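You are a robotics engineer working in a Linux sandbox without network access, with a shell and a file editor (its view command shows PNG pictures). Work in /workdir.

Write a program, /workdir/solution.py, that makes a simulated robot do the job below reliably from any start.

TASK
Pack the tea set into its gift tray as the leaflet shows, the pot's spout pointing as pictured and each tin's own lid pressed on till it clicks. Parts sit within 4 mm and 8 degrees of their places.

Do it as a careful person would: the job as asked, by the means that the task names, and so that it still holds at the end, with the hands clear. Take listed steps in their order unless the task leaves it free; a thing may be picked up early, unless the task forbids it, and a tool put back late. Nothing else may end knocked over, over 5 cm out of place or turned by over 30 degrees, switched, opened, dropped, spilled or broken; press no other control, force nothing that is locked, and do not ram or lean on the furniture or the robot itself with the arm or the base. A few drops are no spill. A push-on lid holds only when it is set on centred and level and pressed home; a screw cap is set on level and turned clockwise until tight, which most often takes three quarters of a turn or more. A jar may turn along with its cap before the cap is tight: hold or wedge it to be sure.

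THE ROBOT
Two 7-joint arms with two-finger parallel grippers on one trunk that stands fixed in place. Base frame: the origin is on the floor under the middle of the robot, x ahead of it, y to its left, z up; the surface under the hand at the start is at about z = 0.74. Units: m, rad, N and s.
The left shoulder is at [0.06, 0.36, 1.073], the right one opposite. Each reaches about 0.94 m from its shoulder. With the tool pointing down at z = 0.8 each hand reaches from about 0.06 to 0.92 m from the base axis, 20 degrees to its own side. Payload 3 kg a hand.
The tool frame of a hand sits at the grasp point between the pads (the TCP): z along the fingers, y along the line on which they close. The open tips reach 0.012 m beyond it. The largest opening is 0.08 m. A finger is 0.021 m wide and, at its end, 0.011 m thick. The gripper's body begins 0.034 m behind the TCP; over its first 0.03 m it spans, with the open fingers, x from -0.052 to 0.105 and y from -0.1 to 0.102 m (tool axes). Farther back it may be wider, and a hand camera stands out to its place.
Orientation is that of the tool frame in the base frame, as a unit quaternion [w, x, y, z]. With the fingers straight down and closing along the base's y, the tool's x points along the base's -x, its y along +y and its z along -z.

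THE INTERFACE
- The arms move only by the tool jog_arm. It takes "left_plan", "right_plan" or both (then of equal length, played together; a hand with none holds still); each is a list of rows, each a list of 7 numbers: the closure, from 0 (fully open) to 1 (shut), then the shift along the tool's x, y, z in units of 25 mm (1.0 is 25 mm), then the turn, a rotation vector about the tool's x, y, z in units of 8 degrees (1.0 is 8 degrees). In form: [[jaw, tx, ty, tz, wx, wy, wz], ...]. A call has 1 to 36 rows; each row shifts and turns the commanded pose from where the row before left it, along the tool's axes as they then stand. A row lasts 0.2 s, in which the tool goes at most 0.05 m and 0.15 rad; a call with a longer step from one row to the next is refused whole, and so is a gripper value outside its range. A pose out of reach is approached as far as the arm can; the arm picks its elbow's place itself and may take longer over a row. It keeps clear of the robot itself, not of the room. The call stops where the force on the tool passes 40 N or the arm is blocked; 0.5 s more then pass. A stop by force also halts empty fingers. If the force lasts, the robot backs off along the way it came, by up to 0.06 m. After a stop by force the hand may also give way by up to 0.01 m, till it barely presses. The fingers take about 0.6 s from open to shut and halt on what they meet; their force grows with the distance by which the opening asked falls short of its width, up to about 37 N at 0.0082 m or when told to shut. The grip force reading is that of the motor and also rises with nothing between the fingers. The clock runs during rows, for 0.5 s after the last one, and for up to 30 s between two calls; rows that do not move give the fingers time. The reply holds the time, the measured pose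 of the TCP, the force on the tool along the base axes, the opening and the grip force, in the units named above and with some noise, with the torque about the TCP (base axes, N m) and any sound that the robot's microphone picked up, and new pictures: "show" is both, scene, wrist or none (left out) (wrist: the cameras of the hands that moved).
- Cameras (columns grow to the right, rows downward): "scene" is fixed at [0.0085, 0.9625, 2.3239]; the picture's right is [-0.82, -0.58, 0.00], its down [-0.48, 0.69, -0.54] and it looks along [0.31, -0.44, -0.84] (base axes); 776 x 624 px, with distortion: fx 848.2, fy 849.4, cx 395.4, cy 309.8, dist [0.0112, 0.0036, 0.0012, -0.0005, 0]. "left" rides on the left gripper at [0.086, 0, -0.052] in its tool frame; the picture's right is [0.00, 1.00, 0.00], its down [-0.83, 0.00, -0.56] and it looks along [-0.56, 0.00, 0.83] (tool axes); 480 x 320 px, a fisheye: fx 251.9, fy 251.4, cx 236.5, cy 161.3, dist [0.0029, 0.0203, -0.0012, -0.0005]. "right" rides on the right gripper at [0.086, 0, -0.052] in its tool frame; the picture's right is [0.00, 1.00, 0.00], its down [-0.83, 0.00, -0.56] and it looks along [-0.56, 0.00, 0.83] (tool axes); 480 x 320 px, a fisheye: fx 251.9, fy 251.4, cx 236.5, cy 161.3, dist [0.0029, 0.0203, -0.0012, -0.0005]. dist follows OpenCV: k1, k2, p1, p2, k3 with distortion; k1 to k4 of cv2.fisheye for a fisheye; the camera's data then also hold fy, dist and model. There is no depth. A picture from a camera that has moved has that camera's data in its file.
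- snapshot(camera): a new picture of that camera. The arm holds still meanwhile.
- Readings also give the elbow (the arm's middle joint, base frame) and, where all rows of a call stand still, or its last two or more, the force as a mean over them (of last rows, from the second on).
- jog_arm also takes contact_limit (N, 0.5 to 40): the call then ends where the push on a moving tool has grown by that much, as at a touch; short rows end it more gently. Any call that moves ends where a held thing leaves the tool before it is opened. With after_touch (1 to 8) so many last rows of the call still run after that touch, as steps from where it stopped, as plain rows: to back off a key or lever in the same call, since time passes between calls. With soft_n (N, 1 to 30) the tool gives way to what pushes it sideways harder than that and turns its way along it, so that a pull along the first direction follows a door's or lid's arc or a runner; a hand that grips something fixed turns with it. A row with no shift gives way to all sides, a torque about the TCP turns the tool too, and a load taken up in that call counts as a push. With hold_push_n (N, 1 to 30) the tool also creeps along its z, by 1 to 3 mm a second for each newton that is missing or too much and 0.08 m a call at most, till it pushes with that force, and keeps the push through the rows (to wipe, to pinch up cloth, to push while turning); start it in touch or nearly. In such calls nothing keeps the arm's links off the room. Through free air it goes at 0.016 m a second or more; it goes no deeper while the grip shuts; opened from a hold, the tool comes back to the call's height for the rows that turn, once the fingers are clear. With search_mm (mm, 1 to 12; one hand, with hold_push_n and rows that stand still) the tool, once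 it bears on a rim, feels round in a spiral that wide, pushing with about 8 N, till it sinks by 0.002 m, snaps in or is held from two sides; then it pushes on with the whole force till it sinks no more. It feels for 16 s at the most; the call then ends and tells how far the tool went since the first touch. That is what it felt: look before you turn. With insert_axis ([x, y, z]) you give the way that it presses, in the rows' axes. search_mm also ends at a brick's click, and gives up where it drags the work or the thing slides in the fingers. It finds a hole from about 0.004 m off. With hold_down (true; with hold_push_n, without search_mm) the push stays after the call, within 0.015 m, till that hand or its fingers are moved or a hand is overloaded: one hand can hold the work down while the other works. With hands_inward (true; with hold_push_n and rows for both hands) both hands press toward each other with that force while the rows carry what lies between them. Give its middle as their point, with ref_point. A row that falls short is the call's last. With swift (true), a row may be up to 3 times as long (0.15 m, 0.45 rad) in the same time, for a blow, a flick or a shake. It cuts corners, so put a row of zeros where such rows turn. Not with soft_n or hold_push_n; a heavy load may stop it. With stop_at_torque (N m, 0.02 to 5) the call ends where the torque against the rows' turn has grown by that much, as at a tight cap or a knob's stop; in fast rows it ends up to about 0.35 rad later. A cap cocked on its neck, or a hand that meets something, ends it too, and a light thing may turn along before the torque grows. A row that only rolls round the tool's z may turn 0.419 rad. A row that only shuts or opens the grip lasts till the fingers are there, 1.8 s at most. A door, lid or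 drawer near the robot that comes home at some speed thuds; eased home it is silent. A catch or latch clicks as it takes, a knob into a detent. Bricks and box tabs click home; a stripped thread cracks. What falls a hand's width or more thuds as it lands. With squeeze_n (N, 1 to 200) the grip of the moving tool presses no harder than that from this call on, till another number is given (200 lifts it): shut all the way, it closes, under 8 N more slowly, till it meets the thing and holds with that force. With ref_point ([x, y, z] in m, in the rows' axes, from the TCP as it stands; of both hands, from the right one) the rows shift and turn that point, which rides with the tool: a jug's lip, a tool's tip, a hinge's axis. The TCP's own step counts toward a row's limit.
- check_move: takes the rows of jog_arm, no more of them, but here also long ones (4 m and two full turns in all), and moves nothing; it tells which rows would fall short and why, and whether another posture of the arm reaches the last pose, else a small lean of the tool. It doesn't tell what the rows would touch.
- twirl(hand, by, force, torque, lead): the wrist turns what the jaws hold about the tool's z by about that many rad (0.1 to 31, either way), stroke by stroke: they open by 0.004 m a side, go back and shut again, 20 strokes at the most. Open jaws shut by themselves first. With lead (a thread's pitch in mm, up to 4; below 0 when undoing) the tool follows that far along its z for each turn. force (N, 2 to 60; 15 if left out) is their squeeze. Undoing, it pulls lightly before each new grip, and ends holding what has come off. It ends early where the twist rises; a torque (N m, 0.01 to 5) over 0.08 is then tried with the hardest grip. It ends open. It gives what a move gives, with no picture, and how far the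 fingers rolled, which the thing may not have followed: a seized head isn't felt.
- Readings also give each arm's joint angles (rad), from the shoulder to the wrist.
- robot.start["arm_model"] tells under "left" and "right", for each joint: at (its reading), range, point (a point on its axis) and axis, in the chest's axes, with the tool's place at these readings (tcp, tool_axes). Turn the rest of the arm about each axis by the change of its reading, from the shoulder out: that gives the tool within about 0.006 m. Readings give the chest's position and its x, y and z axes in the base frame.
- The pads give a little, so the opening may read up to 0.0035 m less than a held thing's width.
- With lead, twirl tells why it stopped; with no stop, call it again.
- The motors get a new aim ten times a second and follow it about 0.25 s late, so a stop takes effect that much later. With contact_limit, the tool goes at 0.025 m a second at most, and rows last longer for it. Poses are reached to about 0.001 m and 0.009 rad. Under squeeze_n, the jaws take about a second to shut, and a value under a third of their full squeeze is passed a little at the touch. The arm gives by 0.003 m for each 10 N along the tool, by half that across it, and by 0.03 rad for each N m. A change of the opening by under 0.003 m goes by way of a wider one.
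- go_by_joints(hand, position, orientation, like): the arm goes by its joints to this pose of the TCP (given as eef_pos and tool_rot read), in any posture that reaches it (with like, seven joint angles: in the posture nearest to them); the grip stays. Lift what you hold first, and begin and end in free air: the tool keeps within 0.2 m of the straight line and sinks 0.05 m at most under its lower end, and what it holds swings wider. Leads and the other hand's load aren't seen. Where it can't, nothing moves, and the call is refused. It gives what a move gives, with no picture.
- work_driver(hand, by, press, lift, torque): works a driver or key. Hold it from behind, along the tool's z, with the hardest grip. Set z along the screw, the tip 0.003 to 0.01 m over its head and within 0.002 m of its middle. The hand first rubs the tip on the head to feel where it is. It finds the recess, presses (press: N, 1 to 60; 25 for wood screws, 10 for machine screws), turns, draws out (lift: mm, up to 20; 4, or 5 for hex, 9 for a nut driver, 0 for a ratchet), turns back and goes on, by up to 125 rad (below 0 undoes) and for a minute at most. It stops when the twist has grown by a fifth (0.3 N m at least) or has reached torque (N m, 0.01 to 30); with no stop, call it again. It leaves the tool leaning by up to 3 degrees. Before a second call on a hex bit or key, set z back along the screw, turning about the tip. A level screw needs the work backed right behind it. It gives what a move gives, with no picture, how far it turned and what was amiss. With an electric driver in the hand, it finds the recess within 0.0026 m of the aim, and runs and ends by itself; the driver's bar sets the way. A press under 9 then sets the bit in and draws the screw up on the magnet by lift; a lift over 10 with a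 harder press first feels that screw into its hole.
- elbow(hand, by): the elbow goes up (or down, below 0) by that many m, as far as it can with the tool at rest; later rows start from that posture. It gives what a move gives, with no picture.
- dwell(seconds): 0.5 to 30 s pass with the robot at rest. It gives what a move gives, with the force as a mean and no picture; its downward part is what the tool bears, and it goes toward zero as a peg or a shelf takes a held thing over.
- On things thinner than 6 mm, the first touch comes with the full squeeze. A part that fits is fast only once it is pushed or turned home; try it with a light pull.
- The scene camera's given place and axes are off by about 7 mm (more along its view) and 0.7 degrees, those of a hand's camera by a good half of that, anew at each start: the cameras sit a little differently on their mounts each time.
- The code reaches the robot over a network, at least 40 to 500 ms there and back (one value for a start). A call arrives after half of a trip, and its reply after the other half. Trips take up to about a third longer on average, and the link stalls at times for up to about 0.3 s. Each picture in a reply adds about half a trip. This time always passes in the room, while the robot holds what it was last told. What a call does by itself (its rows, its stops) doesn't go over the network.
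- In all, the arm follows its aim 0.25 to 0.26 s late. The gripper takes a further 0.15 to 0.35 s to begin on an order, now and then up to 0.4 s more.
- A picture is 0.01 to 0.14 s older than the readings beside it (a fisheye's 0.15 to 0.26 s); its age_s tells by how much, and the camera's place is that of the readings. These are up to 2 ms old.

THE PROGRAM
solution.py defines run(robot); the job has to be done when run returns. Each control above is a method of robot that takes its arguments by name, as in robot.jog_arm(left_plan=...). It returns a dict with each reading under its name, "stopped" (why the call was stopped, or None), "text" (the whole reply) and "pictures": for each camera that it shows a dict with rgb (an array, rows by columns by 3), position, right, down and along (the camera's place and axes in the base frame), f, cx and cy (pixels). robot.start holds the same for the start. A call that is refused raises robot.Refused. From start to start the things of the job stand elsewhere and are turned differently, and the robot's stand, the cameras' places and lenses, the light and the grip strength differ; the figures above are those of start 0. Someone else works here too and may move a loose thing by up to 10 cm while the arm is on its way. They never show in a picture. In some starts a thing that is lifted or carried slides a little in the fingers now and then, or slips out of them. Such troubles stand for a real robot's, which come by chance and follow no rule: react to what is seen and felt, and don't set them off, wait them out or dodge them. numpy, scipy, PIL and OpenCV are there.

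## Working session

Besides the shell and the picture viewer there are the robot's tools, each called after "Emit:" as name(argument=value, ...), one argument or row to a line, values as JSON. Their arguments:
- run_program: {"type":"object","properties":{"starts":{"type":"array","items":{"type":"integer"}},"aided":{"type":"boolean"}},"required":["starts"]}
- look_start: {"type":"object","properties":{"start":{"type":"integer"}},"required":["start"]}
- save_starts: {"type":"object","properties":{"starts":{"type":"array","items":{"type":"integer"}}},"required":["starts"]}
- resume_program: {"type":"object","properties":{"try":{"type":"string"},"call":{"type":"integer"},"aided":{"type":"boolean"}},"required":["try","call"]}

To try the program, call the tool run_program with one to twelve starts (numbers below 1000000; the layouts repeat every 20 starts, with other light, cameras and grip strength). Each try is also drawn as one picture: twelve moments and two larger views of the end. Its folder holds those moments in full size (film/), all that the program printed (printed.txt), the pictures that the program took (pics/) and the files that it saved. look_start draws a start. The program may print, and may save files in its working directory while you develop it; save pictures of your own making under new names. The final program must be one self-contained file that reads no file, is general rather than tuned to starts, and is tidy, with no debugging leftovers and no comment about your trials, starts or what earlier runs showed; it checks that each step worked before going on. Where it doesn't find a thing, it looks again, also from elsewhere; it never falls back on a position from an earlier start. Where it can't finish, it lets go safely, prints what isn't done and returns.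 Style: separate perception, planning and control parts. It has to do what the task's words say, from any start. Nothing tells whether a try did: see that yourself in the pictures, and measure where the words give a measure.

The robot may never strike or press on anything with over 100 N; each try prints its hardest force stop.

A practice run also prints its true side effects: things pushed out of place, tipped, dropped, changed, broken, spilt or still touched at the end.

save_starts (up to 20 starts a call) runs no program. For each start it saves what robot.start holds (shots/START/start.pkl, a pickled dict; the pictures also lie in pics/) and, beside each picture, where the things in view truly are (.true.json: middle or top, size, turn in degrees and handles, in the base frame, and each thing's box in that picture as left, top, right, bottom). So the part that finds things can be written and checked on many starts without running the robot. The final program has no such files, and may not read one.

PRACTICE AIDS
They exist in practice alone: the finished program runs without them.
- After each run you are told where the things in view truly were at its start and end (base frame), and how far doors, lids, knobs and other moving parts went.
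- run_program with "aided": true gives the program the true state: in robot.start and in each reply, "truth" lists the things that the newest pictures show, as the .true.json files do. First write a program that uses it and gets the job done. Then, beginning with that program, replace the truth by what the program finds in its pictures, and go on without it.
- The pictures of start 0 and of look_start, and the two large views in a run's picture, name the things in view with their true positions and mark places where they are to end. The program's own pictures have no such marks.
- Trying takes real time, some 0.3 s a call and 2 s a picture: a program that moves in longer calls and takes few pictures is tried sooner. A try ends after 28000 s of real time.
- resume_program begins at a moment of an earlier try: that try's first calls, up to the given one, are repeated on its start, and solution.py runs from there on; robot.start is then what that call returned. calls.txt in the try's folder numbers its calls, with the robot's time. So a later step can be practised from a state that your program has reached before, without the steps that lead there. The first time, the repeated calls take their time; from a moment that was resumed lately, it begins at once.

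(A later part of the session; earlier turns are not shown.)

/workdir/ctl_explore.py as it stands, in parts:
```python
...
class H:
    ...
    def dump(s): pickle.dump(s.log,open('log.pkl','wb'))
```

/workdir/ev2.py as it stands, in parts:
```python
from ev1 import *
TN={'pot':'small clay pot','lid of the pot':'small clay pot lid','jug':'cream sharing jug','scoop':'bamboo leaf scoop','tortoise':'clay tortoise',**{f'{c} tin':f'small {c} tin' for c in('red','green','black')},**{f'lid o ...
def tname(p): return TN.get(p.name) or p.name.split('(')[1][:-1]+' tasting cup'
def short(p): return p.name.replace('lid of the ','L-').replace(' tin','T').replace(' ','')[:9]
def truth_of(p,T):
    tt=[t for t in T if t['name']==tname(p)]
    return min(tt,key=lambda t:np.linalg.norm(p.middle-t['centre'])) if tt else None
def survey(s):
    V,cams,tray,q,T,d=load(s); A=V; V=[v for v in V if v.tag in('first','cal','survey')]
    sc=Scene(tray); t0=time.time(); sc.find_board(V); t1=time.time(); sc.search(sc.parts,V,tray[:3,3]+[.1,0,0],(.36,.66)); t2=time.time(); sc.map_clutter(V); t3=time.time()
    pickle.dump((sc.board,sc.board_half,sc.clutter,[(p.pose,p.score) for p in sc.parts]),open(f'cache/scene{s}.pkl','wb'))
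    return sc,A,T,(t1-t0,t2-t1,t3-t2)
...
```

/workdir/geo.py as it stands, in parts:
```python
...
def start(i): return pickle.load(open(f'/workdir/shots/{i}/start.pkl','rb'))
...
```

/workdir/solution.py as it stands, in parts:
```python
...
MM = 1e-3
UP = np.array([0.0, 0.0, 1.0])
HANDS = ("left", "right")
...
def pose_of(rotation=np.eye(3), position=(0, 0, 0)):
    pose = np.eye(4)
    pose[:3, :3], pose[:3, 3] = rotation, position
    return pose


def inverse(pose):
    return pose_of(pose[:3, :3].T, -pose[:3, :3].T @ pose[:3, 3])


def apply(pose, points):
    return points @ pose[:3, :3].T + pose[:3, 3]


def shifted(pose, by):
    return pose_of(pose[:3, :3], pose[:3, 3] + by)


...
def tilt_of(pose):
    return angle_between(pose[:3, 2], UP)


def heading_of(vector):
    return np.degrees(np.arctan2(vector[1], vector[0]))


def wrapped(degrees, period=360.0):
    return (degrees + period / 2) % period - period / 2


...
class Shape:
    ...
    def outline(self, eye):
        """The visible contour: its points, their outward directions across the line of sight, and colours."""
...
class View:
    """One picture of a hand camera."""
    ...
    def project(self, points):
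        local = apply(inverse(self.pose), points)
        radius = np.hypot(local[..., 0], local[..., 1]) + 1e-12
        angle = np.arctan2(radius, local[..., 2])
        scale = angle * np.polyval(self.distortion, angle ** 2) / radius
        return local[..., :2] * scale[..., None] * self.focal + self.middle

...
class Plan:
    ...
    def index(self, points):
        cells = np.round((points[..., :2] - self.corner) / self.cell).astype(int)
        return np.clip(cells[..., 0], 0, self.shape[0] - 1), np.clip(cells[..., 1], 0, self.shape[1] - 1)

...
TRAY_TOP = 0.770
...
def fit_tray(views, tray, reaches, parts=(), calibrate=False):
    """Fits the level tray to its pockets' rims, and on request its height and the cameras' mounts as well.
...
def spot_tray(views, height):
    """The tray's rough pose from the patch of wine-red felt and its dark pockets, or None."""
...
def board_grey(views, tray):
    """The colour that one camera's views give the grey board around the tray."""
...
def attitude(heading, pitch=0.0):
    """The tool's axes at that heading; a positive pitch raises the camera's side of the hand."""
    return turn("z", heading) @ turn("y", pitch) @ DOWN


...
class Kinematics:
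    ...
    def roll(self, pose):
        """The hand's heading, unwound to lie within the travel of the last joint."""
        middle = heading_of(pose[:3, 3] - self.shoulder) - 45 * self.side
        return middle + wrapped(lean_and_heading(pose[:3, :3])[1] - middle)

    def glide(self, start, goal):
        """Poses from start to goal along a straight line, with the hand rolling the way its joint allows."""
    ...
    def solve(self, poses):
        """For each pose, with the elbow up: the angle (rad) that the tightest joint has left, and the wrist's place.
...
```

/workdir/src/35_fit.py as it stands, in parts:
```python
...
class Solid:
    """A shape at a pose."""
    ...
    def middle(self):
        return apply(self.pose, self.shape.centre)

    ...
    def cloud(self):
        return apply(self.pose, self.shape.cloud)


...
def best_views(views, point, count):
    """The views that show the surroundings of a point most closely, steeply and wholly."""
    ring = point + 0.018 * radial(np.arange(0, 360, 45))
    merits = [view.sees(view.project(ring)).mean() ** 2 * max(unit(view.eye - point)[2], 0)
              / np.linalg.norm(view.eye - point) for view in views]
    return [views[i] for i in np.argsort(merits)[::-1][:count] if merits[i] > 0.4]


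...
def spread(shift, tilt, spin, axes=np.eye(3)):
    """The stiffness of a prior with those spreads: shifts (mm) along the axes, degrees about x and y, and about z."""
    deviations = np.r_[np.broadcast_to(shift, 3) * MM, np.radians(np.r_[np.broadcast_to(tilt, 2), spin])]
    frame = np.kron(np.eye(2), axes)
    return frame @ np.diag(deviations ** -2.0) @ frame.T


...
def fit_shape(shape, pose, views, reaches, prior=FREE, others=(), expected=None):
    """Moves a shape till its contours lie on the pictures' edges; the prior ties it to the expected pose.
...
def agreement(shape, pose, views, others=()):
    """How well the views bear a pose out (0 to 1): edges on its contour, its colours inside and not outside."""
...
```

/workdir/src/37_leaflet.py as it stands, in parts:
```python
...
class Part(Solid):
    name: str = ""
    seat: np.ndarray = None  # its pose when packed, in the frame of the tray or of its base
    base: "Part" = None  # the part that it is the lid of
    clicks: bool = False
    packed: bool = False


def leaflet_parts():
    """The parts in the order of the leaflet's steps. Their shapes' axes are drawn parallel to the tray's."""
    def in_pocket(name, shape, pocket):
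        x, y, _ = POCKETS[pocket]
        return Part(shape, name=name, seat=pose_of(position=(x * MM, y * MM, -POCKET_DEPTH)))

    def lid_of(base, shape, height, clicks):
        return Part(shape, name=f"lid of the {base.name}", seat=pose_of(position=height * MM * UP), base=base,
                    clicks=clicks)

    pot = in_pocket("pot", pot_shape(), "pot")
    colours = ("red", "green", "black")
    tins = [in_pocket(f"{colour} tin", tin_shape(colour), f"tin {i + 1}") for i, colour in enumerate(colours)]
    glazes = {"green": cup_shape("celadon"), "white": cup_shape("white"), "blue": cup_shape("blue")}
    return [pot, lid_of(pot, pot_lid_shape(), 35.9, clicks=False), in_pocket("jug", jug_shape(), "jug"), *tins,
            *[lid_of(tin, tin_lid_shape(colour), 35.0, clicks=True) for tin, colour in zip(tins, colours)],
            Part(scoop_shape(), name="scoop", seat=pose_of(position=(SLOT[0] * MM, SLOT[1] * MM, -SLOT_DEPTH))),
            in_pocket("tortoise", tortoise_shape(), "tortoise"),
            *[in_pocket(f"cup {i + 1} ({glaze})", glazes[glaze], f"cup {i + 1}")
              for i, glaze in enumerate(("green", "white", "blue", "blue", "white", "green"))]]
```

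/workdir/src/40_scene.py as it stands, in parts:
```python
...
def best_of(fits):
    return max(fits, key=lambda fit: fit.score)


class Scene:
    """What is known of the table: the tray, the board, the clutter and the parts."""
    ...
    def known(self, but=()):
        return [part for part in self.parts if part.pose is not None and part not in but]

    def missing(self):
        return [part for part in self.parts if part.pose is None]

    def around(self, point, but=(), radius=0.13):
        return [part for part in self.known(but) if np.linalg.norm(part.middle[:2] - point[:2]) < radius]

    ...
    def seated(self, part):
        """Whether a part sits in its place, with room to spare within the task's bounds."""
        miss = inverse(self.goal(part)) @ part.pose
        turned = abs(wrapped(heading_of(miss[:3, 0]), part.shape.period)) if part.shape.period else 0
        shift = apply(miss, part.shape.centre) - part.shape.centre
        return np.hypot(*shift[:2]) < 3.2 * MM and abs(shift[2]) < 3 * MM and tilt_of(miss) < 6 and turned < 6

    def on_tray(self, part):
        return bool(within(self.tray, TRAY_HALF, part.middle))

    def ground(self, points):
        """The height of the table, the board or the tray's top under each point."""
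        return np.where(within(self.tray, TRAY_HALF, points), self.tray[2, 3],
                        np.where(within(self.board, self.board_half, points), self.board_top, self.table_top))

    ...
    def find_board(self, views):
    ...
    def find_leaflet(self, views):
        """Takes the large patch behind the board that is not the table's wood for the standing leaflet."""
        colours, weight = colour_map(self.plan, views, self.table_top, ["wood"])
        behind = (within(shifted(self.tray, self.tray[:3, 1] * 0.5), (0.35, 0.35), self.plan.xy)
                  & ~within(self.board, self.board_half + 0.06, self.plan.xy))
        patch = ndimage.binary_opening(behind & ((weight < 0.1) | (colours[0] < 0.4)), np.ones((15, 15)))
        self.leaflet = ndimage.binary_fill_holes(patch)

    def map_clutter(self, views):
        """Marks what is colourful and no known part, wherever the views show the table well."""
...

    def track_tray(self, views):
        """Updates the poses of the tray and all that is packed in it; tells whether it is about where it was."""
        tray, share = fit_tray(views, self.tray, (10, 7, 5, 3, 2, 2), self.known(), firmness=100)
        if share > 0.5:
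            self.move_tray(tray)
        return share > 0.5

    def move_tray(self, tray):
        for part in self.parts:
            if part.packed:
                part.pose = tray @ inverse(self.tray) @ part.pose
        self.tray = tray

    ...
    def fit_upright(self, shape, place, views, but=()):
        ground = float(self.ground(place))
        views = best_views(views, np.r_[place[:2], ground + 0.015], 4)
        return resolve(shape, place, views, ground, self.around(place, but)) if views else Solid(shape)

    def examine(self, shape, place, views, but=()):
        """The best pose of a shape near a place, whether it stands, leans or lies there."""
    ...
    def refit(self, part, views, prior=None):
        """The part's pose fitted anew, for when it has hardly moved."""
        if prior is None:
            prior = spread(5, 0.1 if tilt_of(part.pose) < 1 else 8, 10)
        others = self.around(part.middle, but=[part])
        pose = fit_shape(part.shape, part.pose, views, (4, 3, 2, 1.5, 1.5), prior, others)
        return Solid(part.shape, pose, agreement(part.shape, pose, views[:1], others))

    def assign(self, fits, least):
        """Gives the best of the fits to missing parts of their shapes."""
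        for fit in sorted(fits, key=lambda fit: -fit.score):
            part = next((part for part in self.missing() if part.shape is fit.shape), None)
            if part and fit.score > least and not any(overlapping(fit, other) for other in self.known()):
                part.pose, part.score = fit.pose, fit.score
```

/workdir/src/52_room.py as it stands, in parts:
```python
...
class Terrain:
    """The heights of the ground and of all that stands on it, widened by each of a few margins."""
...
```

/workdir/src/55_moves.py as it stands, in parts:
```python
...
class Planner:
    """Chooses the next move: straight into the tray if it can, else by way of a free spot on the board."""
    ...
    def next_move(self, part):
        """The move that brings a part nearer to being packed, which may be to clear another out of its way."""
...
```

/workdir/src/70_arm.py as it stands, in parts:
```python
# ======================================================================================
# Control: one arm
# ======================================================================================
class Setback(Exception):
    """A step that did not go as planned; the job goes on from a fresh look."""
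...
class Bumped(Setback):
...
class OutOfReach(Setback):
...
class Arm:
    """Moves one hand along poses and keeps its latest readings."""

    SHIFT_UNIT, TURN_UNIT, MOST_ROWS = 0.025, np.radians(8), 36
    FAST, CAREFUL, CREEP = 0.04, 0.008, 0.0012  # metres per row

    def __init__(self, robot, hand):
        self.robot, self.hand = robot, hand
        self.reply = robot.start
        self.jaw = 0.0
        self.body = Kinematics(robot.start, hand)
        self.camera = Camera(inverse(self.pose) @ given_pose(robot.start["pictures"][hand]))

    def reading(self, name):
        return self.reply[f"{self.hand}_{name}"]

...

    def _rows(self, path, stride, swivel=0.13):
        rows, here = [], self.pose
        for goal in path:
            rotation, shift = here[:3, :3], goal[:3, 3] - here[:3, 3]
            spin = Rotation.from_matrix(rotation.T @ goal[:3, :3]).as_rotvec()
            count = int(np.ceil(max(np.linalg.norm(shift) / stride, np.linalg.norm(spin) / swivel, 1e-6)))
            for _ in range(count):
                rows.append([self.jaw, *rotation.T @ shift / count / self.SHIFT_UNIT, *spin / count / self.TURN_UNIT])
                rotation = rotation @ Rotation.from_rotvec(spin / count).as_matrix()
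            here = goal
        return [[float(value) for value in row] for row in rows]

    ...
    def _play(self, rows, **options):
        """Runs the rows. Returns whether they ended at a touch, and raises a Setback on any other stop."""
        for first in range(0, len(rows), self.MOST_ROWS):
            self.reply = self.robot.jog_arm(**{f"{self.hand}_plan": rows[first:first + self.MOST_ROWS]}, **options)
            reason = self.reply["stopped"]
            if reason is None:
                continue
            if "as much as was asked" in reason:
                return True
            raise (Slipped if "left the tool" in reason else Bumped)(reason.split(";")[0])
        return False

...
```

```bash
cd /workdir; python - <<'E'
s=open('src/70_arm.py').read()
a=s.index('    def _rows')
s=s[:a]+'''    def _rows(self, path, stride, start=None, swivel=0.13):
        rows, here = [], self.pose if start is None else start
        for goal in path:
            rotation, shift = here[:3, :3], goal[:3, 3] - here[:3, 3]
            spin = Rotation.from_matrix(rotation.T @ goal[:3, :3]).as_rotvec()
            count = int(np.ceil(max(np.linalg.norm(shift) / stride, np.linalg.norm(spin) / swivel) - 1e-6))
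            for _ in range(count):
                rows.append([self.jaw, *rotation.T @ shift / count / self.SHIFT_UNIT, *spin / count / self.TURN_UNIT])
                rotation = rotation @ Rotation.from_rotvec(spin / count).as_matrix()
            here = goal
        return [[float(value) for value in row] for row in rows]

    def _still(self, count):
        return [[float(self.jaw), 0.0, 0.0, 0.0, 0.0, 0.0, 0.0]] * count

    def _play(self, rows, **options):
        """Runs the rows. Returns whether they ended at a touch, and raises a Setback on any other stop."""
        for first in range(0, len(rows), self.MOST_ROWS):
            try:
                self.reply = self.robot.jog_arm(**{f"{self.hand}_plan": rows[first:first + self.MOST_ROWS]}, **options)
            except self.robot.Refused as refusal:
                raise OutOfReach(str(refusal)) from refusal
            reason = self.reply["stopped"]
            if reason is None:
                continue
            if "as much as was asked" in reason:
                return True
            raise (Slipped if "left the tool" in reason else Bumped)(reason.split(";")[0])
        return False

    def can_follow(self, path):
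        rows = self._rows(path, stride=1.0, swivel=1.0) + self._still(1)
        try:
            text = self.robot.check_move(**{f"{self.hand}_plan": rows})["text"]
        except self.robot.Refused:
            return False
        return "fall short" not in text

    def follow(self, *legs, settle=2):
        """Moves along legs, each a list of poses with its stride, pausing between them so as to cut no corner."""
        rows, here = [], self.pose
        for path, stride in legs:
            leg, here = self._rows(path, stride, here), path[-1]
            rows += self._still(1 if rows and leg else 0) + leg
        self._play(rows + self._still(settle))
        miss = inverse(here) @ self.pose
        if np.linalg.norm(miss[:3, 3]) > 0.012 or Rotation.from_matrix(miss[:3, :3]).magnitude() > 0.08:
            raise OutOfReach(f"the {self.hand} hand fell short of its aim")

    def adjust(self, goal, tolerance=0.8 * MM):
        """Brings the hand to a pose close by, taking up the play of its joints."""
        for _ in range(3):
            miss = inverse(goal) @ self.pose
            if np.linalg.norm(miss[:3, 3]) < tolerance and Rotation.from_matrix(miss[:3, :3]).magnitude() < 0.015:
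                return
            self.follow(([goal], self.CAREFUL), settle=1)

    def feel(self, goal, stride=CREEP, force=3.0):
        """Moves slowly towards a pose; tells whether it touched something on the way."""
        return self._play(self._rows([goal], stride), contact_limit=force)

    def open_to(self, width, wait=False):
        self.jaw = float(np.clip(1 - width / OPENING, 0, 1))
        if wait:
            self._play(self._still(3))

    def grip(self, force):
        self.jaw = 1.0
        self._play(self._still(3), squeeze_n=force)

    def push(self, force, search=None):
        """Presses along the fingers with that force, feeling round for a seat if asked; tells whether it clicked."""
        self._play(self._still(12), hold_push_n=force, **({"search_mm": search} if search else {}))
        return "click" in self.reply["text"]

    def look(self):
        return View(self.robot.snapshot(camera=self.hand)["pictures"][self.hand], self.camera, self.width)


class Rig:
    """Both arms: one works over the table while the other waits at the side."""

    def __init__(self, robot):
        self.arms = {hand: Arm(robot, hand) for hand in HANDS}
        self.out = set(HANDS)
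        self.arm = self.arms["left"]
        self.scene = None

    def use(self, hand):
        for other in self.out - {hand}:
            self.park(other)
        self.arm, self.out = self.arms[hand], {hand}
        return self.arm

    def park(self, hand):
        self.arm = self.arms[hand]
        side = self.arm.body.side
        self.travel(pose_of(attitude(30 * side), (0.32, 0.7 * side, 1.1)), settle=0)
        self.out.discard(hand)

    def terrain(self, but=()):
        return Terrain(self.scene, self.scene.known(but))

    def route(self, goal, move=None):
        """The legs of a free way to a pose, for the empty hand or for one that carries out a move."""
        arm = self.arm
        if self.scene is None:
            return [(arm.body.glide(arm.pose, goal), arm.FAST)]
        load = apply(move.held, move.part.shape.cloud[:300]) if move else None
        up, across, down = self.terrain([move.part] if move else []).route(arm.body, arm.pose, goal, arm.width, load)
        return [(up, arm.CAREFUL), (across, arm.LADEN if move else arm.FAST), (down, arm.CAREFUL)]

    def travel(self, goal, move=None, settle=2):
        legs = self.route(goal, move)
        if not self.arm.can_follow([pose for path, _ in legs for pose in path]):
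            raise OutOfReach(f"the {self.arm.hand} hand has no way to {goal[:3, 3].round(2)}")
        self.arm.follow(*legs, settle=settle)

    def look_at(self, point, distance, heading, pitch):
        """A view of a point from that distance, or from as much higher as the hand needs; None if out of reach."""
        arm, rotation = self.arm, attitude(heading, pitch)
        mount = arm.camera.mount
        pose = pose_of(rotation, point - rotation @ (mount[:3, 3] + distance * mount[:3, 2]))
        if self.scene:
            pose = shifted(pose, UP * max(self.terrain().rise([pose], OPENING)[0], 0))
        if arm.body.solve([pose])[0] < 0.08:
            return None
        arm.open_to(OPENING) if arm.jaw < 1 else None
        try:
            self.travel(pose)
        except OutOfReach:
            return None
        return arm.look()
'''
s=s.replace('FAST, CAREFUL, CREEP = 0.04, 0.008, 0.0012','FAST, LADEN, CAREFUL, SLOW, CREEP = 0.045, 0.03, 0.012, 0.003, 0.0012')
s=s.replace('''        arm.open_to(OPENING) if arm.jaw < 1 else None
''','''        if arm.jaw < 1:
            arm.open_to(OPENING)
''')
s=s.replace('# Control: one arm','# Control: the arms')
open('src/70_arm.py','w').write(s)
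E
cat > src/80_scout.py <<'E'


# ======================================================================================
# Control: looking around
# ======================================================================================

class Scout:
    """Takes the hand cameras to where they can tell what the scene still lacks."""

    def __init__(self, rig):
        self.rig, self.scene = rig, None

    def survey(self):
        """Finds the tray, calibrates both cameras on it, and finds everything around it."""
        rig = self.rig
        rig.use("left")
        tray, views = self.find_tray((0.5, y, TRAY_TOP) for y in (0.25, 0.0, 0.5, -0.25))
        centre = tray[:3, 3] + (0.08, -0.04, 0)
        for hand in HANDS:
            rig.use(hand)
            views += self.calibrate(tray)
            views += self.scan(centre, (0.23, 0.55), 0.27, [hand])
        scene = self.scene
        scene.find_board(views)
        scene.find_leaflet(views)
        self.find(views, centre, (0.36, 0.66))
        scene.map_clutter(views)
        self.search_table()
        return scene

    def find_tray(self, lookouts):
        """Looks down at one place after another till the tray shows; returns its pose and the views."""
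        views = []
        for point in lookouts:
            views += filter(None, [self.rig.look_at(np.array(point), 0.41, 0, 15)])
            tray = spot_tray(views, TRAY_TOP) if len(views) > 1 else None
            if tray is not None:
                tray, share = fit_tray(views, tray, (10, 6, 4, 3))
                if share > 0.3:
                    return tray, views
        raise Setback("the tray is nowhere to be seen")

    def calibrate(self, tray):
        """Measures how the camera of the hand in use sits on its mount, from views of the tray from all round."""
        arm = self.rig.arm
        side = arm.body.side
        point = tray[:3, 3] + (0, 0.08 * side, 0)
        views, share = [], 0
        for looks in (((0.18, 0, -5), (0.22, 60, 10), (0.24, -60, 25), (0.2, -125, 5)),
                      ((0.25, -90, 10), (0.2, -30, 0), (0.25, 30, 20))):
            views += filter(None, [self.rig.look_at(point, far, heading * side, pitch) for far, heading, pitch in looks])
            if len(views) > 2:
                tray, share = fit_tray(views, tray, (14, 10, 7, 5, 3, 2, 2, 1.5), calibrate=True)
            if share > 0.7:
                arm.camera.grey = board_grey(views, tray)
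                self.scene = self.rig.scene = self.scene or Scene(tray)
                return views
        raise Setback(f"the {arm.hand} camera could not be calibrated")

    def nearer_hand(self, point):
        return "left" if point[1] > self.scene.tray[1, 3] - 0.04 else "right"

    def scan(self, centre, half_size, height, hands=HANDS):
        """Views that cover a region from that height."""
        counts = np.maximum(np.round(2 * np.array(half_size) / (height * np.array([0.9, 0.7]))), (1, 2)).astype(int)
        xs, ys = (centre[i] + half_size[i] * ((2 * np.arange(n) + 1) / n - 1) for i, n in enumerate(counts))
        points = [np.array([x, y, self.scene.board_top]) for i, x in enumerate(xs) for y in ys[::(-1) ** i]]
        views = []
        for hand in sorted(hands, key=lambda hand: hand not in self.rig.out):
            for point in (point for point in points if self.nearer_hand(point) == hand):
                self.rig.use(hand)
                tries = (self.rig.look_at(point, height / 0.95, 0, pitch) for pitch in (15, -5, 35))
                views += itertools.islice(filter(None, tries), 1)
        return views

    def close_views(self, point, hand=None):
        """Two close views of a point from different sides."""
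        hand = hand or self.nearer_hand(point)
        views = []
        for hand in (hand, *(other for other in HANDS if other != hand)):
            arm = self.rig.use(hand)
            bearing = arm.body.bearing(point)
            first = 1 if arm.body.roll(arm.pose) > bearing else -1
            for side in (first, -first):
                looks = ((0.16, 45, 0), (0.16, 70, 5), (0.17, 30, -10), (0.17, 110, 10), (0.2, 20, -15))
                tries = (self.rig.look_at(point, far, bearing + side * heading, pitch) for far, heading, pitch in looks)
                views += itertools.islice(filter(None, tries), 1)
            if len(views) > 1:
                break
        return views

    def find(self, views, centre, half_size):
        """Finds the missing parts in a region: plain cases in the given views, the others from close by."""
        scene = self.scene
        leads = [(scene.fit_upright(shape, place, views), place) for shape, place in scene.leads(views, centre, half_size, 4)]
        scene.assign([fit for fit, _ in leads], scene.SURE)
        doubtful, visited = [], []
        for lead, place in sorted(leads, key=lambda lead: -lead[0].score):
            lacking = sum(part.shape is lead.shape for part in scene.missing())
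            rivals = sum(fit.shape is lead.shape and fit.score > max(0.5, 2 * lead.score) for fit in doubtful)
            fresh = all(np.linalg.norm(place - earlier) > 0.03 for earlier in visited)
            if lacking > rivals and fresh and not scene.around(place, radius=0.02):
                visited.append(place)
                close = self.close_views(np.r_[place, scene.ground(place) + 0.015])
                fits = [scene.examine(shape, spot, close) for shape, spot in scene.leads(close, place, 0.04, 1)] if close else []
                scene.assign(fits, scene.SURE)
                doubtful += fits
        scene.assign(doubtful, scene.LIKELY)

    def search_table(self):
        """Goes over the whole table, more closely than before, if a part is missing."""
        centre, half_size = self.scene.tray[:3, 3] + (0.08, -0.04, 0), (0.3, 0.65)
        if self.scene.missing():
            self.find(self.scan(centre, half_size, 0.21), centre, half_size)

    def find_again(self, place):
        """Looks for parts that have gone from a place: round about it, and failing that everywhere."""
        views = self.scan(place, (0.12, 0.12), 0.24)
        self.find(views, place, 0.18)
        self.scene.map_clutter(views)
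        self.search_table()

    def inspect(self, part, hand=None):
        """Measures a part from close by and checks on its neighbours. Returns the views, or None if any has gone."""
        scene, place = self.scene, part.middle
        views = self.close_views(place, hand)
        if not views:
            raise OutOfReach(f"no camera gets near the {part.name}")
        if scene.on_tray(part):
            scene.track_tray(views)
        for other in [part, *scene.around(place, but=[part], radius=0.11)]:
            if not other.packed or other is part:
                scene.review(other, views, thorough=other is part)
        if scene.missing():
            self.find_again(place)
            return None
        scene.map_clutter(views)
        return views

    def follow_tray(self):
        """Finds the tray again after it was moved."""
        centre = self.scene.tray[:3, 3]
        tray, _ = self.find_tray(centre + (0, y, 0) for y in (0.1, -0.1, 0.3, -0.3))
        self.scene.move_tray(tray)
E
cat > src/85_job.py <<'E'


# ======================================================================================
# Control: the job
# ======================================================================================

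class Packer:
    """Packs the parts one by one, checking each step and starting it afresh where it failed."""

    SQUEEZE, LID_SQUEEZE, LID_PUSH = 15, 30, 20  # N
    MOST_TRIES = 9

    def __init__(self, robot):
        self.rig = Rig(robot)
        self.scout = Scout(self.rig)
        self.scene = self.planner = None
        self.carried = None  # the move whose part is in the hand

    def run(self):
        self.scene = self.scout.survey()
        self.planner = Planner(self.scene, {hand: arm.body for hand, arm in self.rig.arms.items()})
        tries = dict.fromkeys(self.scene.parts, 0)
        for _ in range(3):
            for part in self.scene.parts:
                while not part.packed and tries[part] < self.MOST_TRIES and (part.base is None or part.base.packed):
                    tries[part] += 1
                    try:
                        self.advance(part)
                    except Setback as setback:
                        print(f"{part.name}: {setback}")
                        self.recover()
            if self.check_tray():
                break

    def plan(self, part):
        self.planner.hand = self.rig.arm.hand
        return self.planner.next_move(part)

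    def advance(self, part):
        """Makes one move towards packing a part."""
        if part.pose is None:
            self.scout.search_table()
        if part.pose is None:
            raise Setback("it is nowhere to be seen")
        move = self.plan(part)
        subject = move.part if move else part
        views = self.scout.inspect(subject, move and move.hand)
        if views is None:
            raise Setback("things have been moved")
        if self.scene.seated(part) and not part.clicks:
            part.packed = True
            return
        move = self.plan(part)
        if move is None:
            raise Setback("no hand can take it")
        if move.part is not subject:
            views = self.scout.inspect(move.part, move.hand)
            move = views and self.plan(part)
            if not move:
                raise Setback("things have been moved")
        self.take(move, views)
        self.deliver(move)

    def take(self, move, views):
        """Hovers over the part, has a last look at it, goes down round it and grips it."""
        rig, part = self.rig, move.part
        arm, opening = rig.use(move.hand), move.width + 2 * move.gaps[0]
        arm.open_to(opening)
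        grasp = part.pose @ inverse(move.held)
        top = part.cloud[:, 2].max() + 0.02 - grasp[2, 3]
        lift = UP * max(top, 0.028, rig.terrain().rise([grasp], opening, margin=6, clearance=6 * MM)[0])
        rig.travel(shifted(grasp, lift))
        fit = self.scene.refit(part, [arm.look(), *views])
        if fit.score < 0.3:
            raise Setback("it is no longer where it was")
        part.pose = fit.pose
        grasp = part.pose @ inverse(move.held)
        arm.adjust(shifted(grasp, lift), tolerance=1.5 * MM)
        if arm.feel(grasp, arm.SLOW):
            if arm.pose[2, 3] - grasp[2, 3] > 3 * MM:
                raise Bumped("the fingers met something on their way down")
            arm.follow(([shifted(arm.pose, MM * UP)], arm.CAREFUL), settle=0)
        tool = arm.pose
        arm.grip(self.LID_SQUEEZE if part.clicks else self.SQUEEZE)
        if not -5 * MM < arm.width - move.width < 3 * MM:
            arm.open_to(opening, wait=True)
            raise Setback("the fingers did not close on it as they should")
        move.held = shifted(move.held, (inverse(tool) @ grasp)[:3, 3] * (1, 0, 1))
        self.carried, part.packed = move, False

    def hover(self, move):
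        """The tool's pose for setting the part down, and how far above that it is still clear of everything."""
        tool = move.target @ inverse(move.held)
        load = apply(move.held, move.part.shape.cloud[:300])
        rise = self.rig.terrain([move.part]).rise([tool], move.width, load, margin=6, clearance=7 * MM)[0]
        return tool, UP * rise

    def sight(self, move):
        """Measures, in one picture, how the part sits in the fingers and where its place is."""
        scene, part, arm = self.scene, move.part, self.rig.arm
        view = arm.look()
        part.pose = view.tool @ move.held
        fit = scene.fit_held(part, view)
        if fit.score < 0.2:
            raise Setback("it cannot be made out in the fingers")
        part.pose, move.held = fit.pose, inverse(view.tool) @ fit.pose
        if move.final:
            spin = inverse(scene.goal(part)) @ move.target
            if not scene.track_tray([view]):
                print("tray not tracked")
            if part.base:
                fit = scene.refit(part.base, [view], spread((2, 2, 0.3), 0.1, 1))
                if fit.score > 0.3:
                    part.base.pose = fit.pose
            move.target = scene.goal(part) @ spin

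    def deliver(self, move):
        """Carries the part to its target, lowers it till it bears there, and lets go."""
        rig, part, arm = self.rig, move.part, self.rig.arm
        tool, lift = self.hover(move)
        rig.travel(shifted(tool, lift), move)
        for _ in range(3):
            for _ in range(3):
                self.sight(move)
                before, (tool, lift) = arm.pose, self.hover(move)
                arm.adjust(shifted(tool, lift))
                if np.linalg.norm((arm.pose - before)[:2, 3]) < 4 * MM:
                    break
            touched = arm.feel(shifted(tool, -5 * MM * UP))
            above = arm.pose[2, 3] - tool[2, 3]
            if part.clicks and move.final and touched:
                part.clicked = arm.push(self.LID_PUSH, search=3)
                break
            if touched and above < 4 * MM:
                break
            arm.follow(([shifted(tool, lift)], arm.CAREFUL))
        else:
            raise Setback("it does not go down into its place")
        self.let_go(move)
        if move.final:
            view = arm.look()
            self.scene.track_tray([view])
            fit = self.scene.refit(part, [view], spread((3, 3, 1), 1, 5))
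            part.pose = fit.pose
            part.packed = fit.score > 0.3 and self.scene.seated(part)

    def let_go(self, move):
        """Opens the fingers a little and draws them straight up, clear of the part."""
        arm, part = self.rig.arm, move.part
        part.pose = arm.pose @ move.held
        arm.open_to(move.width + 2 * move.gaps[1], wait=True)
        self.carried = None
        arm.follow(([shifted(arm.pose, 0.045 * UP)], arm.CAREFUL / 2))

    def recover(self):
        """After a setback: puts down what the hand still holds, and draws it clear."""
        arm, move = self.rig.arm, self.carried
        self.carried = None
        if move and arm.width > move.width - 5 * MM:
            raise SystemExit("holding")
        if move:
            move.part.pose = None
            arm.open_to(OPENING / 2)
        arm.follow(([shifted(arm.pose, 0.04 * UP)], arm.CAREFUL))
        if move:
            self.scout.find_again(arm.pose[:3, 3])

    def check_tray(self):
        return True

    def finish(self):
        """Takes the hands away and prints what is not done."""
        for hand in list(self.rig.out):
            self.rig.park(hand)
        undone = [part.name for part in (self.scene.parts if self.scene else leaflet_parts()) if not part.packed]
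        print("Not packed: " + ", ".join(undone) if undone else "The tea set is packed.")


def run(robot):
    packer = Packer(robot)
    try:
        packer.run()
    except Setback as setback:
        print(f"Stopping: {setback}")
    packer.finish()
E
python - <<'E'
def sub(f,a,b,n=1):
    s=open(f).read(); assert a in s,(f,a); open(f,'w').write(s.replace(a,b,n))
f='/workdir/src/40_scene.py'
sub(f,'''    def assign(self''','''    def review(self, part, views, thorough):
        """Updates a part's pose from close views, or forgets it if they show that it has gone."""
        views = best_views(views, part.middle, 3)
        if len(views) < 2 and not thorough:
            return
        fits = [self.refit(part, views)]
        fits[0].score = agreement(part.shape, fits[0].pose, views, self.around(part.middle, but=[part]))
        if thorough or fits[0].score < self.LIKELY:
            fits.append(self.examine(part.shape, part.middle, views, but=[part]))
        best = best_of(fits)
        part.pose, part.score = best.pose if best.score > 0.8 * self.LIKELY else None, best.score

    def fit_held(self, part, view):
        """The pose of a part in the fingers, where it may have slid or swung since it was gripped."""
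        fits = []
        for reaches, shift, tilt, trust in (((3, 2, 1.5, 1.5), (1.5, 0.7, 0.7), (0.5, 1), 1.0),
                                            ((8, 6, 4, 3, 2, 1.5), (8, 1, 8), (3, 20), 0.85)):
            prior = spread(shift, tilt, 5, view.tool[:3, :3])
            pose = fit_shape(part.shape, part.pose, [view], reaches, prior)
            fits.append(Solid(part.shape, pose, trust * agreement(part.shape, pose, [view])))
        return best_of(fits)

    def assign(self''')
sub('/workdir/src/37_leaflet.py','''    packed: bool = False
''','''    clicked: bool = False
    packed: bool = False
''')
E
cat > dev_tail.py <<'E'


# ---- development logging (not part of the final program)
import pickle, time, traceback
LOG=dict(views=[],events=[],text=[]); SHEET=[]; T0=time.time(); DEV={}
TN={'pot':'small clay pot','lid of the pot':'small clay pot lid','jug':'cream sharing jug','scoop':'bamboo leaf scoop','tortoise':'clay tortoise',**{f'{c} tin':f'small {c} tin' for c in('red','green','black')},**{f'lid of the {c} tin':f'{c} tin lid' for c in('red','green','black')}}
def tname(p): return TN.get(p.name) or p.name.split('(')[1][:-1]+' tasting cup'
def short(p): return p.name.replace('lid of the ','L-').replace(' tin','T').replace(' ','')[:8]
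def say(*a): LOG['text'].append('%4.0f '%(time.time()-T0)+' '.join(map(str,a)))
def mm(v): return '('+','.join('%.1f'%x for x in np.ravel(v)/MM)+')'
def vs_truth(p,pose,view):
    tt=[t for t in (getattr(view,'truth',None) or []) if t['name']==tname(p)]
    if not tt or pose is None: return ''
    m=apply(pose,p.shape.centre); t=min(tt,key=lambda t:np.linalg.norm(m-t['centre']))
    return 'err%s tilt %.0f/%.0f'%(mm(m-t['centre']),tilt_of(pose),t.get('tilt',0))+(' yaw %.0f'%wrapped(heading_of(pose[:3,0])-t['yaw'],p.shape.period) if p.shape.period else '')
def crop(v,solids,point,label,half=.05,size=200):
    c=v.project(point); r=half*v.focal[0]/np.linalg.norm(v.eye-point); k=size/2/r
    M=np.array([[k,0,size/2-k*c[0]],[0,k,size/2-k*c[1]]])
    im=np.clip(cv2.warpAffine(v.balanced*130,M,(size,size),flags=cv2.INTER_CUBIC),0,255).astype(np.uint8)
    for s in solids:
        if s.pose is None: continue
        p=s.shape.outline(apply(inverse(s.pose),v.eye))[0]
        for a in (v.project(apply(s.pose,p))@M[:,:2].T+M[:,2])[::2]: cv2.circle(im,tuple(int(round(x)) for x in a),0,(0,255,255),-1)
    cv2.putText(im,label,(2,12),0,.42,(255,255,0),1); SHEET.append(im)
def state(sc): return dict(tray=sc.tray,poses=[p.pose for p in sc.parts],packed=[p.packed for p in sc.parts])
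def wrap(cls,name):
    def deco(f):
        old=getattr(cls,name); setattr(cls,name,lambda self,*a,**k:f(old,self,*a,**k))
    return deco
@wrap(Arm,'look')
def _(old,self):
    r=self.robot.snapshot(camera=self.hand); pic=r['pictures'][self.hand]; v=View(pic,self.camera,self.width); v.truth=r.get('truth'); v.id=len(LOG['views']); DEV['view']=v
    LOG['views'].append(dict(pic={**pic,'rgb':cv2.imencode('.png',np.asarray(pic['rgb']))[1]},hand=self.hand,width=self.width,truth=v.truth,pose=self.pose)); return v
@wrap(Arm,'_play')
def _(old,self,rows,**o):
    try: return old(self,rows,**o)
    finally:
        r=self.reply; extra=[l for l in r.get('text','').split('\n') if any(w in l for w in('sound','click','thud','felt','search'))]
        if extra or 'hold_push_n' in o or (r.get('stopped') and 'as much as' not in r['stopped']): say('   reply',o,r.get('stopped'),extra,'F',self.reading('force'),'z %.1f w %.1f'%(self.pose[2,3]/MM,self.width/MM))
        if 'hold_push_n' in o: LOG['events'].append(dict(kind='push',text=r['text'],keys={k:v for k,v in r.items() if k not in('pictures','truth','text')}))
@wrap(Arm,'feel')
def _(old,self,goal,*a,**k):
    t=old(self,goal,*a,**k); say('   feel touched',t,'miss',mm((self.pose-goal)[:3,3]),'F',self.reading('force')); return t
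@wrap(Arm,'grip')
def _(old,self,f):
    old(self,f); say('   grip w %.1f f %.1f'%(self.width/MM,self.reading('grasp_force')))
def fitlog(kind):
    def f(old,self,part,views,*a,**k):
        vs=views if isinstance(views,list) else [views]; before=part.pose; st=state(self); r=old(self,part,views,*a,**k); res=part if r is None else r
        LOG['events'].append(dict(kind=kind,part=self.parts.index(part),views=[v.id for v in vs],state=st,pose=res.pose,score=res.score,args=a,kw=k))
        if kind=='review' and not k.get('thorough') and res.pose is not None: return r
        if kind=='refit' and DEV.get('inreview'): return r
        d=mm(apply(res.pose,part.shape.centre)-apply(before,part.shape.centre)) if res.pose is not None else 'GONE'
        say('  ',kind,short(part),'v%d %.2f moved'%(vs[0].id,res.score),d,'tilt %.0f'%tilt_of(res.pose) if res.pose is not None else '',vs_truth(part,res.pose,vs[0]))
        if len(SHEET)<200: crop(vs[0],[res],apply(before,part.shape.centre),'%s %s %.2f v%d'%(kind[:4],short(part),res.score,vs[0].id))
        return r
    return f
wrap(Scene,'refit')(fitlog('refit')); wrap(Scene,'fit_held')(fitlog('held'))
@wrap(Scene,'review')
def _(old,self,*a,**k):
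    DEV['inreview']=1
    try: return old(self,*a,**k)
    finally: DEV['inreview']=0
wrap(Scene,'review')(fitlog('review'))
@wrap(Scene,'examine')
def _(old,self,shape,place,views,but=()):
    st=state(self); r=old(self,shape,place,views,but); p=next(p for p in self.parts if p.shape is shape)
    LOG['events'].append(dict(kind='examine',part=self.parts.index(p),views=[v.id for v in views],state=st,place=place,but=[self.parts.index(b) for b in but],pose=r.pose,score=r.score))
    if not DEV.get('inreview'): say('   examine',short(p),'v%d'%views[0].id,np.round(place[:2],2),'%.2f'%r.score,'' if r.pose is None else 'tilt %.0f'%tilt_of(r.pose),vs_truth(p,r.pose,views[0]))
    return r
@wrap(Scene,'track_tray')
def _(old,self,views):
    t=self.tray; st=state(self); ok=old(self,views); LOG['events'].append(dict(kind='track',views=[v.id for v in views],state=st,tray=self.tray,ok=ok))
    say('   track v%d'%views[0].id,ok,mm((self.tray-t)[:3,3]),'yaw %.1f'%heading_of(self.tray[:3,0])); return ok
@wrap(Scene,'seated')
def _(old,self,part):
    ok=old(self,part); m=inverse(self.goal(part))@part.pose
    if np.linalg.norm(m[:3,3])<.03: say('   seated',short(part),ok,mm(m[:3,3]),'tilt %.1f yaw %.1f'%(tilt_of(m),wrapped(heading_of(m[:3,0]),part.shape.period or 1)))
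    return ok
@wrap(Scout,'survey')
def _(old,self):
    sc=old(self); say('survey',sc.tray[:3,3].round(4),len(LOG['views']),'views;',' '.join('%s %.2f%s'%(short(p),p.score,'' if p.pose is not None and tilt_of(p.pose)<3 else '!' if p.pose is None else ' t%.0f'%tilt_of(p.pose)) for p in sc.parts))
    LOG['survey']=dict(state(sc),board=sc.board,board_half=sc.board_half,colourful=sc.colourful,leaflet=sc.leaflet); return sc
@wrap(Packer,'advance')
def _(old,self,part):
    say('== advance',short(part))
    try: return old(self,part)
    except Setback as e: say('   SETBACK',type(e).__name__,e); raise
@wrap(Packer,'take')
def _(old,self,m,views):
    a,b=m.part.pose@inverse(m.held),m.target@inverse(m.held)
    say('   move',short(m.part),m.hand,'final' if m.final else 'SPOT '+str(m.target[:2,3].round(2)),'from',m.part.middle[:2].round(2),'pitch %.0f>%.0f head %.0f>%.0f w %.1f gaps'%(*[np.sign(x[2,0])*(180-tilt_of(x)) for x in(a,b)],*[heading_of(-x[:3,0]) for x in(a,b)],m.width/MM),mm(m.gaps))
    return old(self,m,views)
@wrap(Packer,'run')
def _(old,self):
    DEV['packer']=self; return old(self)
_run=run
def run(robot):
    try: _run(robot)
    except BaseException: print(traceback.format_exc()[-900:]); say(traceback.format_exc())
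    p=DEV['packer']; LOG['cameras']={h:(a.camera.mount,a.camera.error,a.camera.grey) for h,a in p.rig.arms.items()}; LOG['start']={k:v for k,v in robot.start.items() if k!='pictures'}
    if p.scene: LOG['end']=state(p.scene)
    say('end: cpu %.0f s, %d views'%(time.process_time(),len(LOG['views']))); print(LOG['text'][-1])
    open('dev.txt','w').write('\n'.join(LOG['text'])+'\n'); pickle.dump(LOG,open('log.pkl','wb'))
    for k in range(0,len(SHEET),48):
        S=SHEET[k:k+48]; S+=[S[0]*0]*(-len(S)%8); cv2.imwrite('sheet%d.png'%(k//48),np.vstack([np.hstack(S[i:i+8]) for i in range(0,len(S),8)])[...,::-1])
E
cat > build.sh <<'E'
#!/bin/bash
# build.sh [dev]  -> solution.py
cd /workdir; cat src/*.py > solution.py; [ "$1" = dev ] && cat dev_tail.py >> solution.py; [ -n "$2" ] && cat $2 >> solution.py
python -c "exec(open('/workdir/solution.py').read(),{'__name__':'s'})" && wc -l solution.py
E
chmod +x build.sh; ./build.sh dev
```

```text
Traceback (most recent call last):
  File "<string>", line 1, in <module>
    exec(open('/workdir/solution.py').read(),{'__name__':'s'})
    ~~~~^^^^^^^^^^^^^^^^^^^^^^^^^^^^^^^^^^^^^^^^^^^^^^^^^^^^^^
  File "<string>", line 914, in <module>
    return _process_class(cls, init, repr, eq, order, unsafe_hash,
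                          frozen, match_args, kw_only, slots,
                          weakref_slot)
    and _is_type(type, cls, dataclasses, dataclasses.KW_ONLY,
        ~~~~~~~~^^^^^^^^^^^^^^^^^^^^^^^^^^^^^^^^^^^^^^^^^^^^^
                 _is_kw_only))):
                 ^^^^^^^^^^^^
    ns = sys.modules.get(cls.__module__).__dict__
         ^^^^^^^^^^^^^^^^^^^^^^^^^^^^^^^^^^^^^^^^
AttributeError: 'NoneType' object has no attribute '__dict__'. Did you mean: '__dir__'?
```

```bash
cd /workdir; sed -i 's/base: "Part" = None/base: Solid = None/' src/37_leaflet.py; ./build.sh dev
```

```text
2115 solution.py
```

Emit:
run_program(
  starts=[5],
  aided=true,
)

```text
start 5: the program ran to its end; ended at 563 s after 282 calls; force stops 0; side effects: gs tin red lid is still touched; picture: runs/009_start5/film.png
truly, at the start (base frame, m): green tasting cup middle [0.447, 0.533, 0.769], turned -90.0 degrees; white tasting cup middle [0.338, 0.609, 0.769], turned 87.0 degrees; blue tasting cup middle [0.487, 0.621, 0.769], turned -23.0 degrees; blue tasting cup middle [0.706, 0.578, 0.757], turned 98.0 degrees; white tasting cup middle [0.365, 0.533, 0.769], turned -90.0 degrees; green tasting cup middle [0.595, 0.494, 0.769], turned -18.0 degrees; small clay pot middle [0.326, -0.102, 0.774], turned 102.0 degrees; small clay pot lid middle [0.486, -0.152, 0.764], turned 144.0 degrees; cream sharing jug middle [0.612, 0.64, 0.778], turned 22.0 degrees; small red tin middle [0.632, 0.0, 0.774], turned 46.0 degrees; small green tin middle [0.596, -0.087, 0.774], turned 97.0 degrees; small black tin middle [0.644, 0.161, 0.774], turned -70.0 degrees; bamboo leaf scoop middle [0.647, 0.275, 0.759], turned -112.0 degrees; clay tortoise middle [0.66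, 0.502, 0.768], turned -176.0 degrees; red tin lid middle [0.647, -0.147, 0.759], turned 111.0 degrees; green tin lid middle [0.431, -0.078, 0.759], turned 81.0 degrees
truly, at the end (base frame, m): green tasting cup middle [0.447, 0.533, 0.769], turned -90.0 degrees; white tasting cup middle [0.338, 0.609, 0.769], turned 87.0 degrees; blue tasting cup middle [0.487, 0.621, 0.769], turned -23.0 degrees; blue tasting cup middle [0.706, 0.578, 0.757], turned 98.0 degrees; white tasting cup middle [0.365, 0.533, 0.769], turned -90.0 degrees; green tasting cup middle [0.595, 0.494, 0.769], turned -18.0 degrees; small clay pot middle [0.501, 0.368, 0.781], turned -90.0 degrees; small clay pot lid middle [0.502, 0.368, 0.808], turned 144.0 degrees; cream sharing jug middle [0.508, 0.276, 0.785], turned -91.0 degrees; small red tin middle [0.507, 0.214, 0.782], turned 82.0 degrees; small green tin middle [0.509, 0.161, 0.781], turned 88.0 degrees; small black tin middle [0.508, 0.108, 0.781], turned -93.0 degrees; bamboo leaf scoop middle [0.647, 0.275, 0.759], turned -112.0 degrees; clay tortoise middle [0.66, 0.502, 0.768], turned -176.0 degrees; red tin lid middle [0.508, 0.214, 0.802], turned 110.0 degrees; green tin lid middle [0.431, -0.078, 0.759], turned 81.0 degrees
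jug: the left hand has no way to [0.61 0.64 0.82]
lid of the red tin: stopped in row 12 (left hand): it sank and bears again, or is held from two sides
lse Bumped)(reason.split(";")[0])
<run_path>.Bumped: stopped in row 12 (left hand): it sank and bears again, or is held from two sides

During handling of the above exception, another exception occurred:

Traceback (most recent call last):
  File "solution.py", line 2108, in run
    try: _run(robot)
         ~~~~^^^^^^^
  File "solution.py", line 2006, in run
    packer.run()
    ~~~~~~~~~~^^
  File "solution.py", line 2037, in <lambda>
    old=getattr(cls,name); setattr(cls,name,lambda self,*a,**k:f(old,self,*a,**k))
                                                               ~^^^^^^^^^^^^^^^^^
  File "solution.py", line 2105, in _
    DEV['packer']=self; return old(self)
                               ~~~^^^^^^
  File "solution.py", line 1855, in run
    self.recover()
    ~~~~~~~~~~~~^^
  File "solution.py", line 1984, in recover
    raise SystemExit("holding")
SystemExit: holding

 653 end: cpu 91 s, 75 views
```

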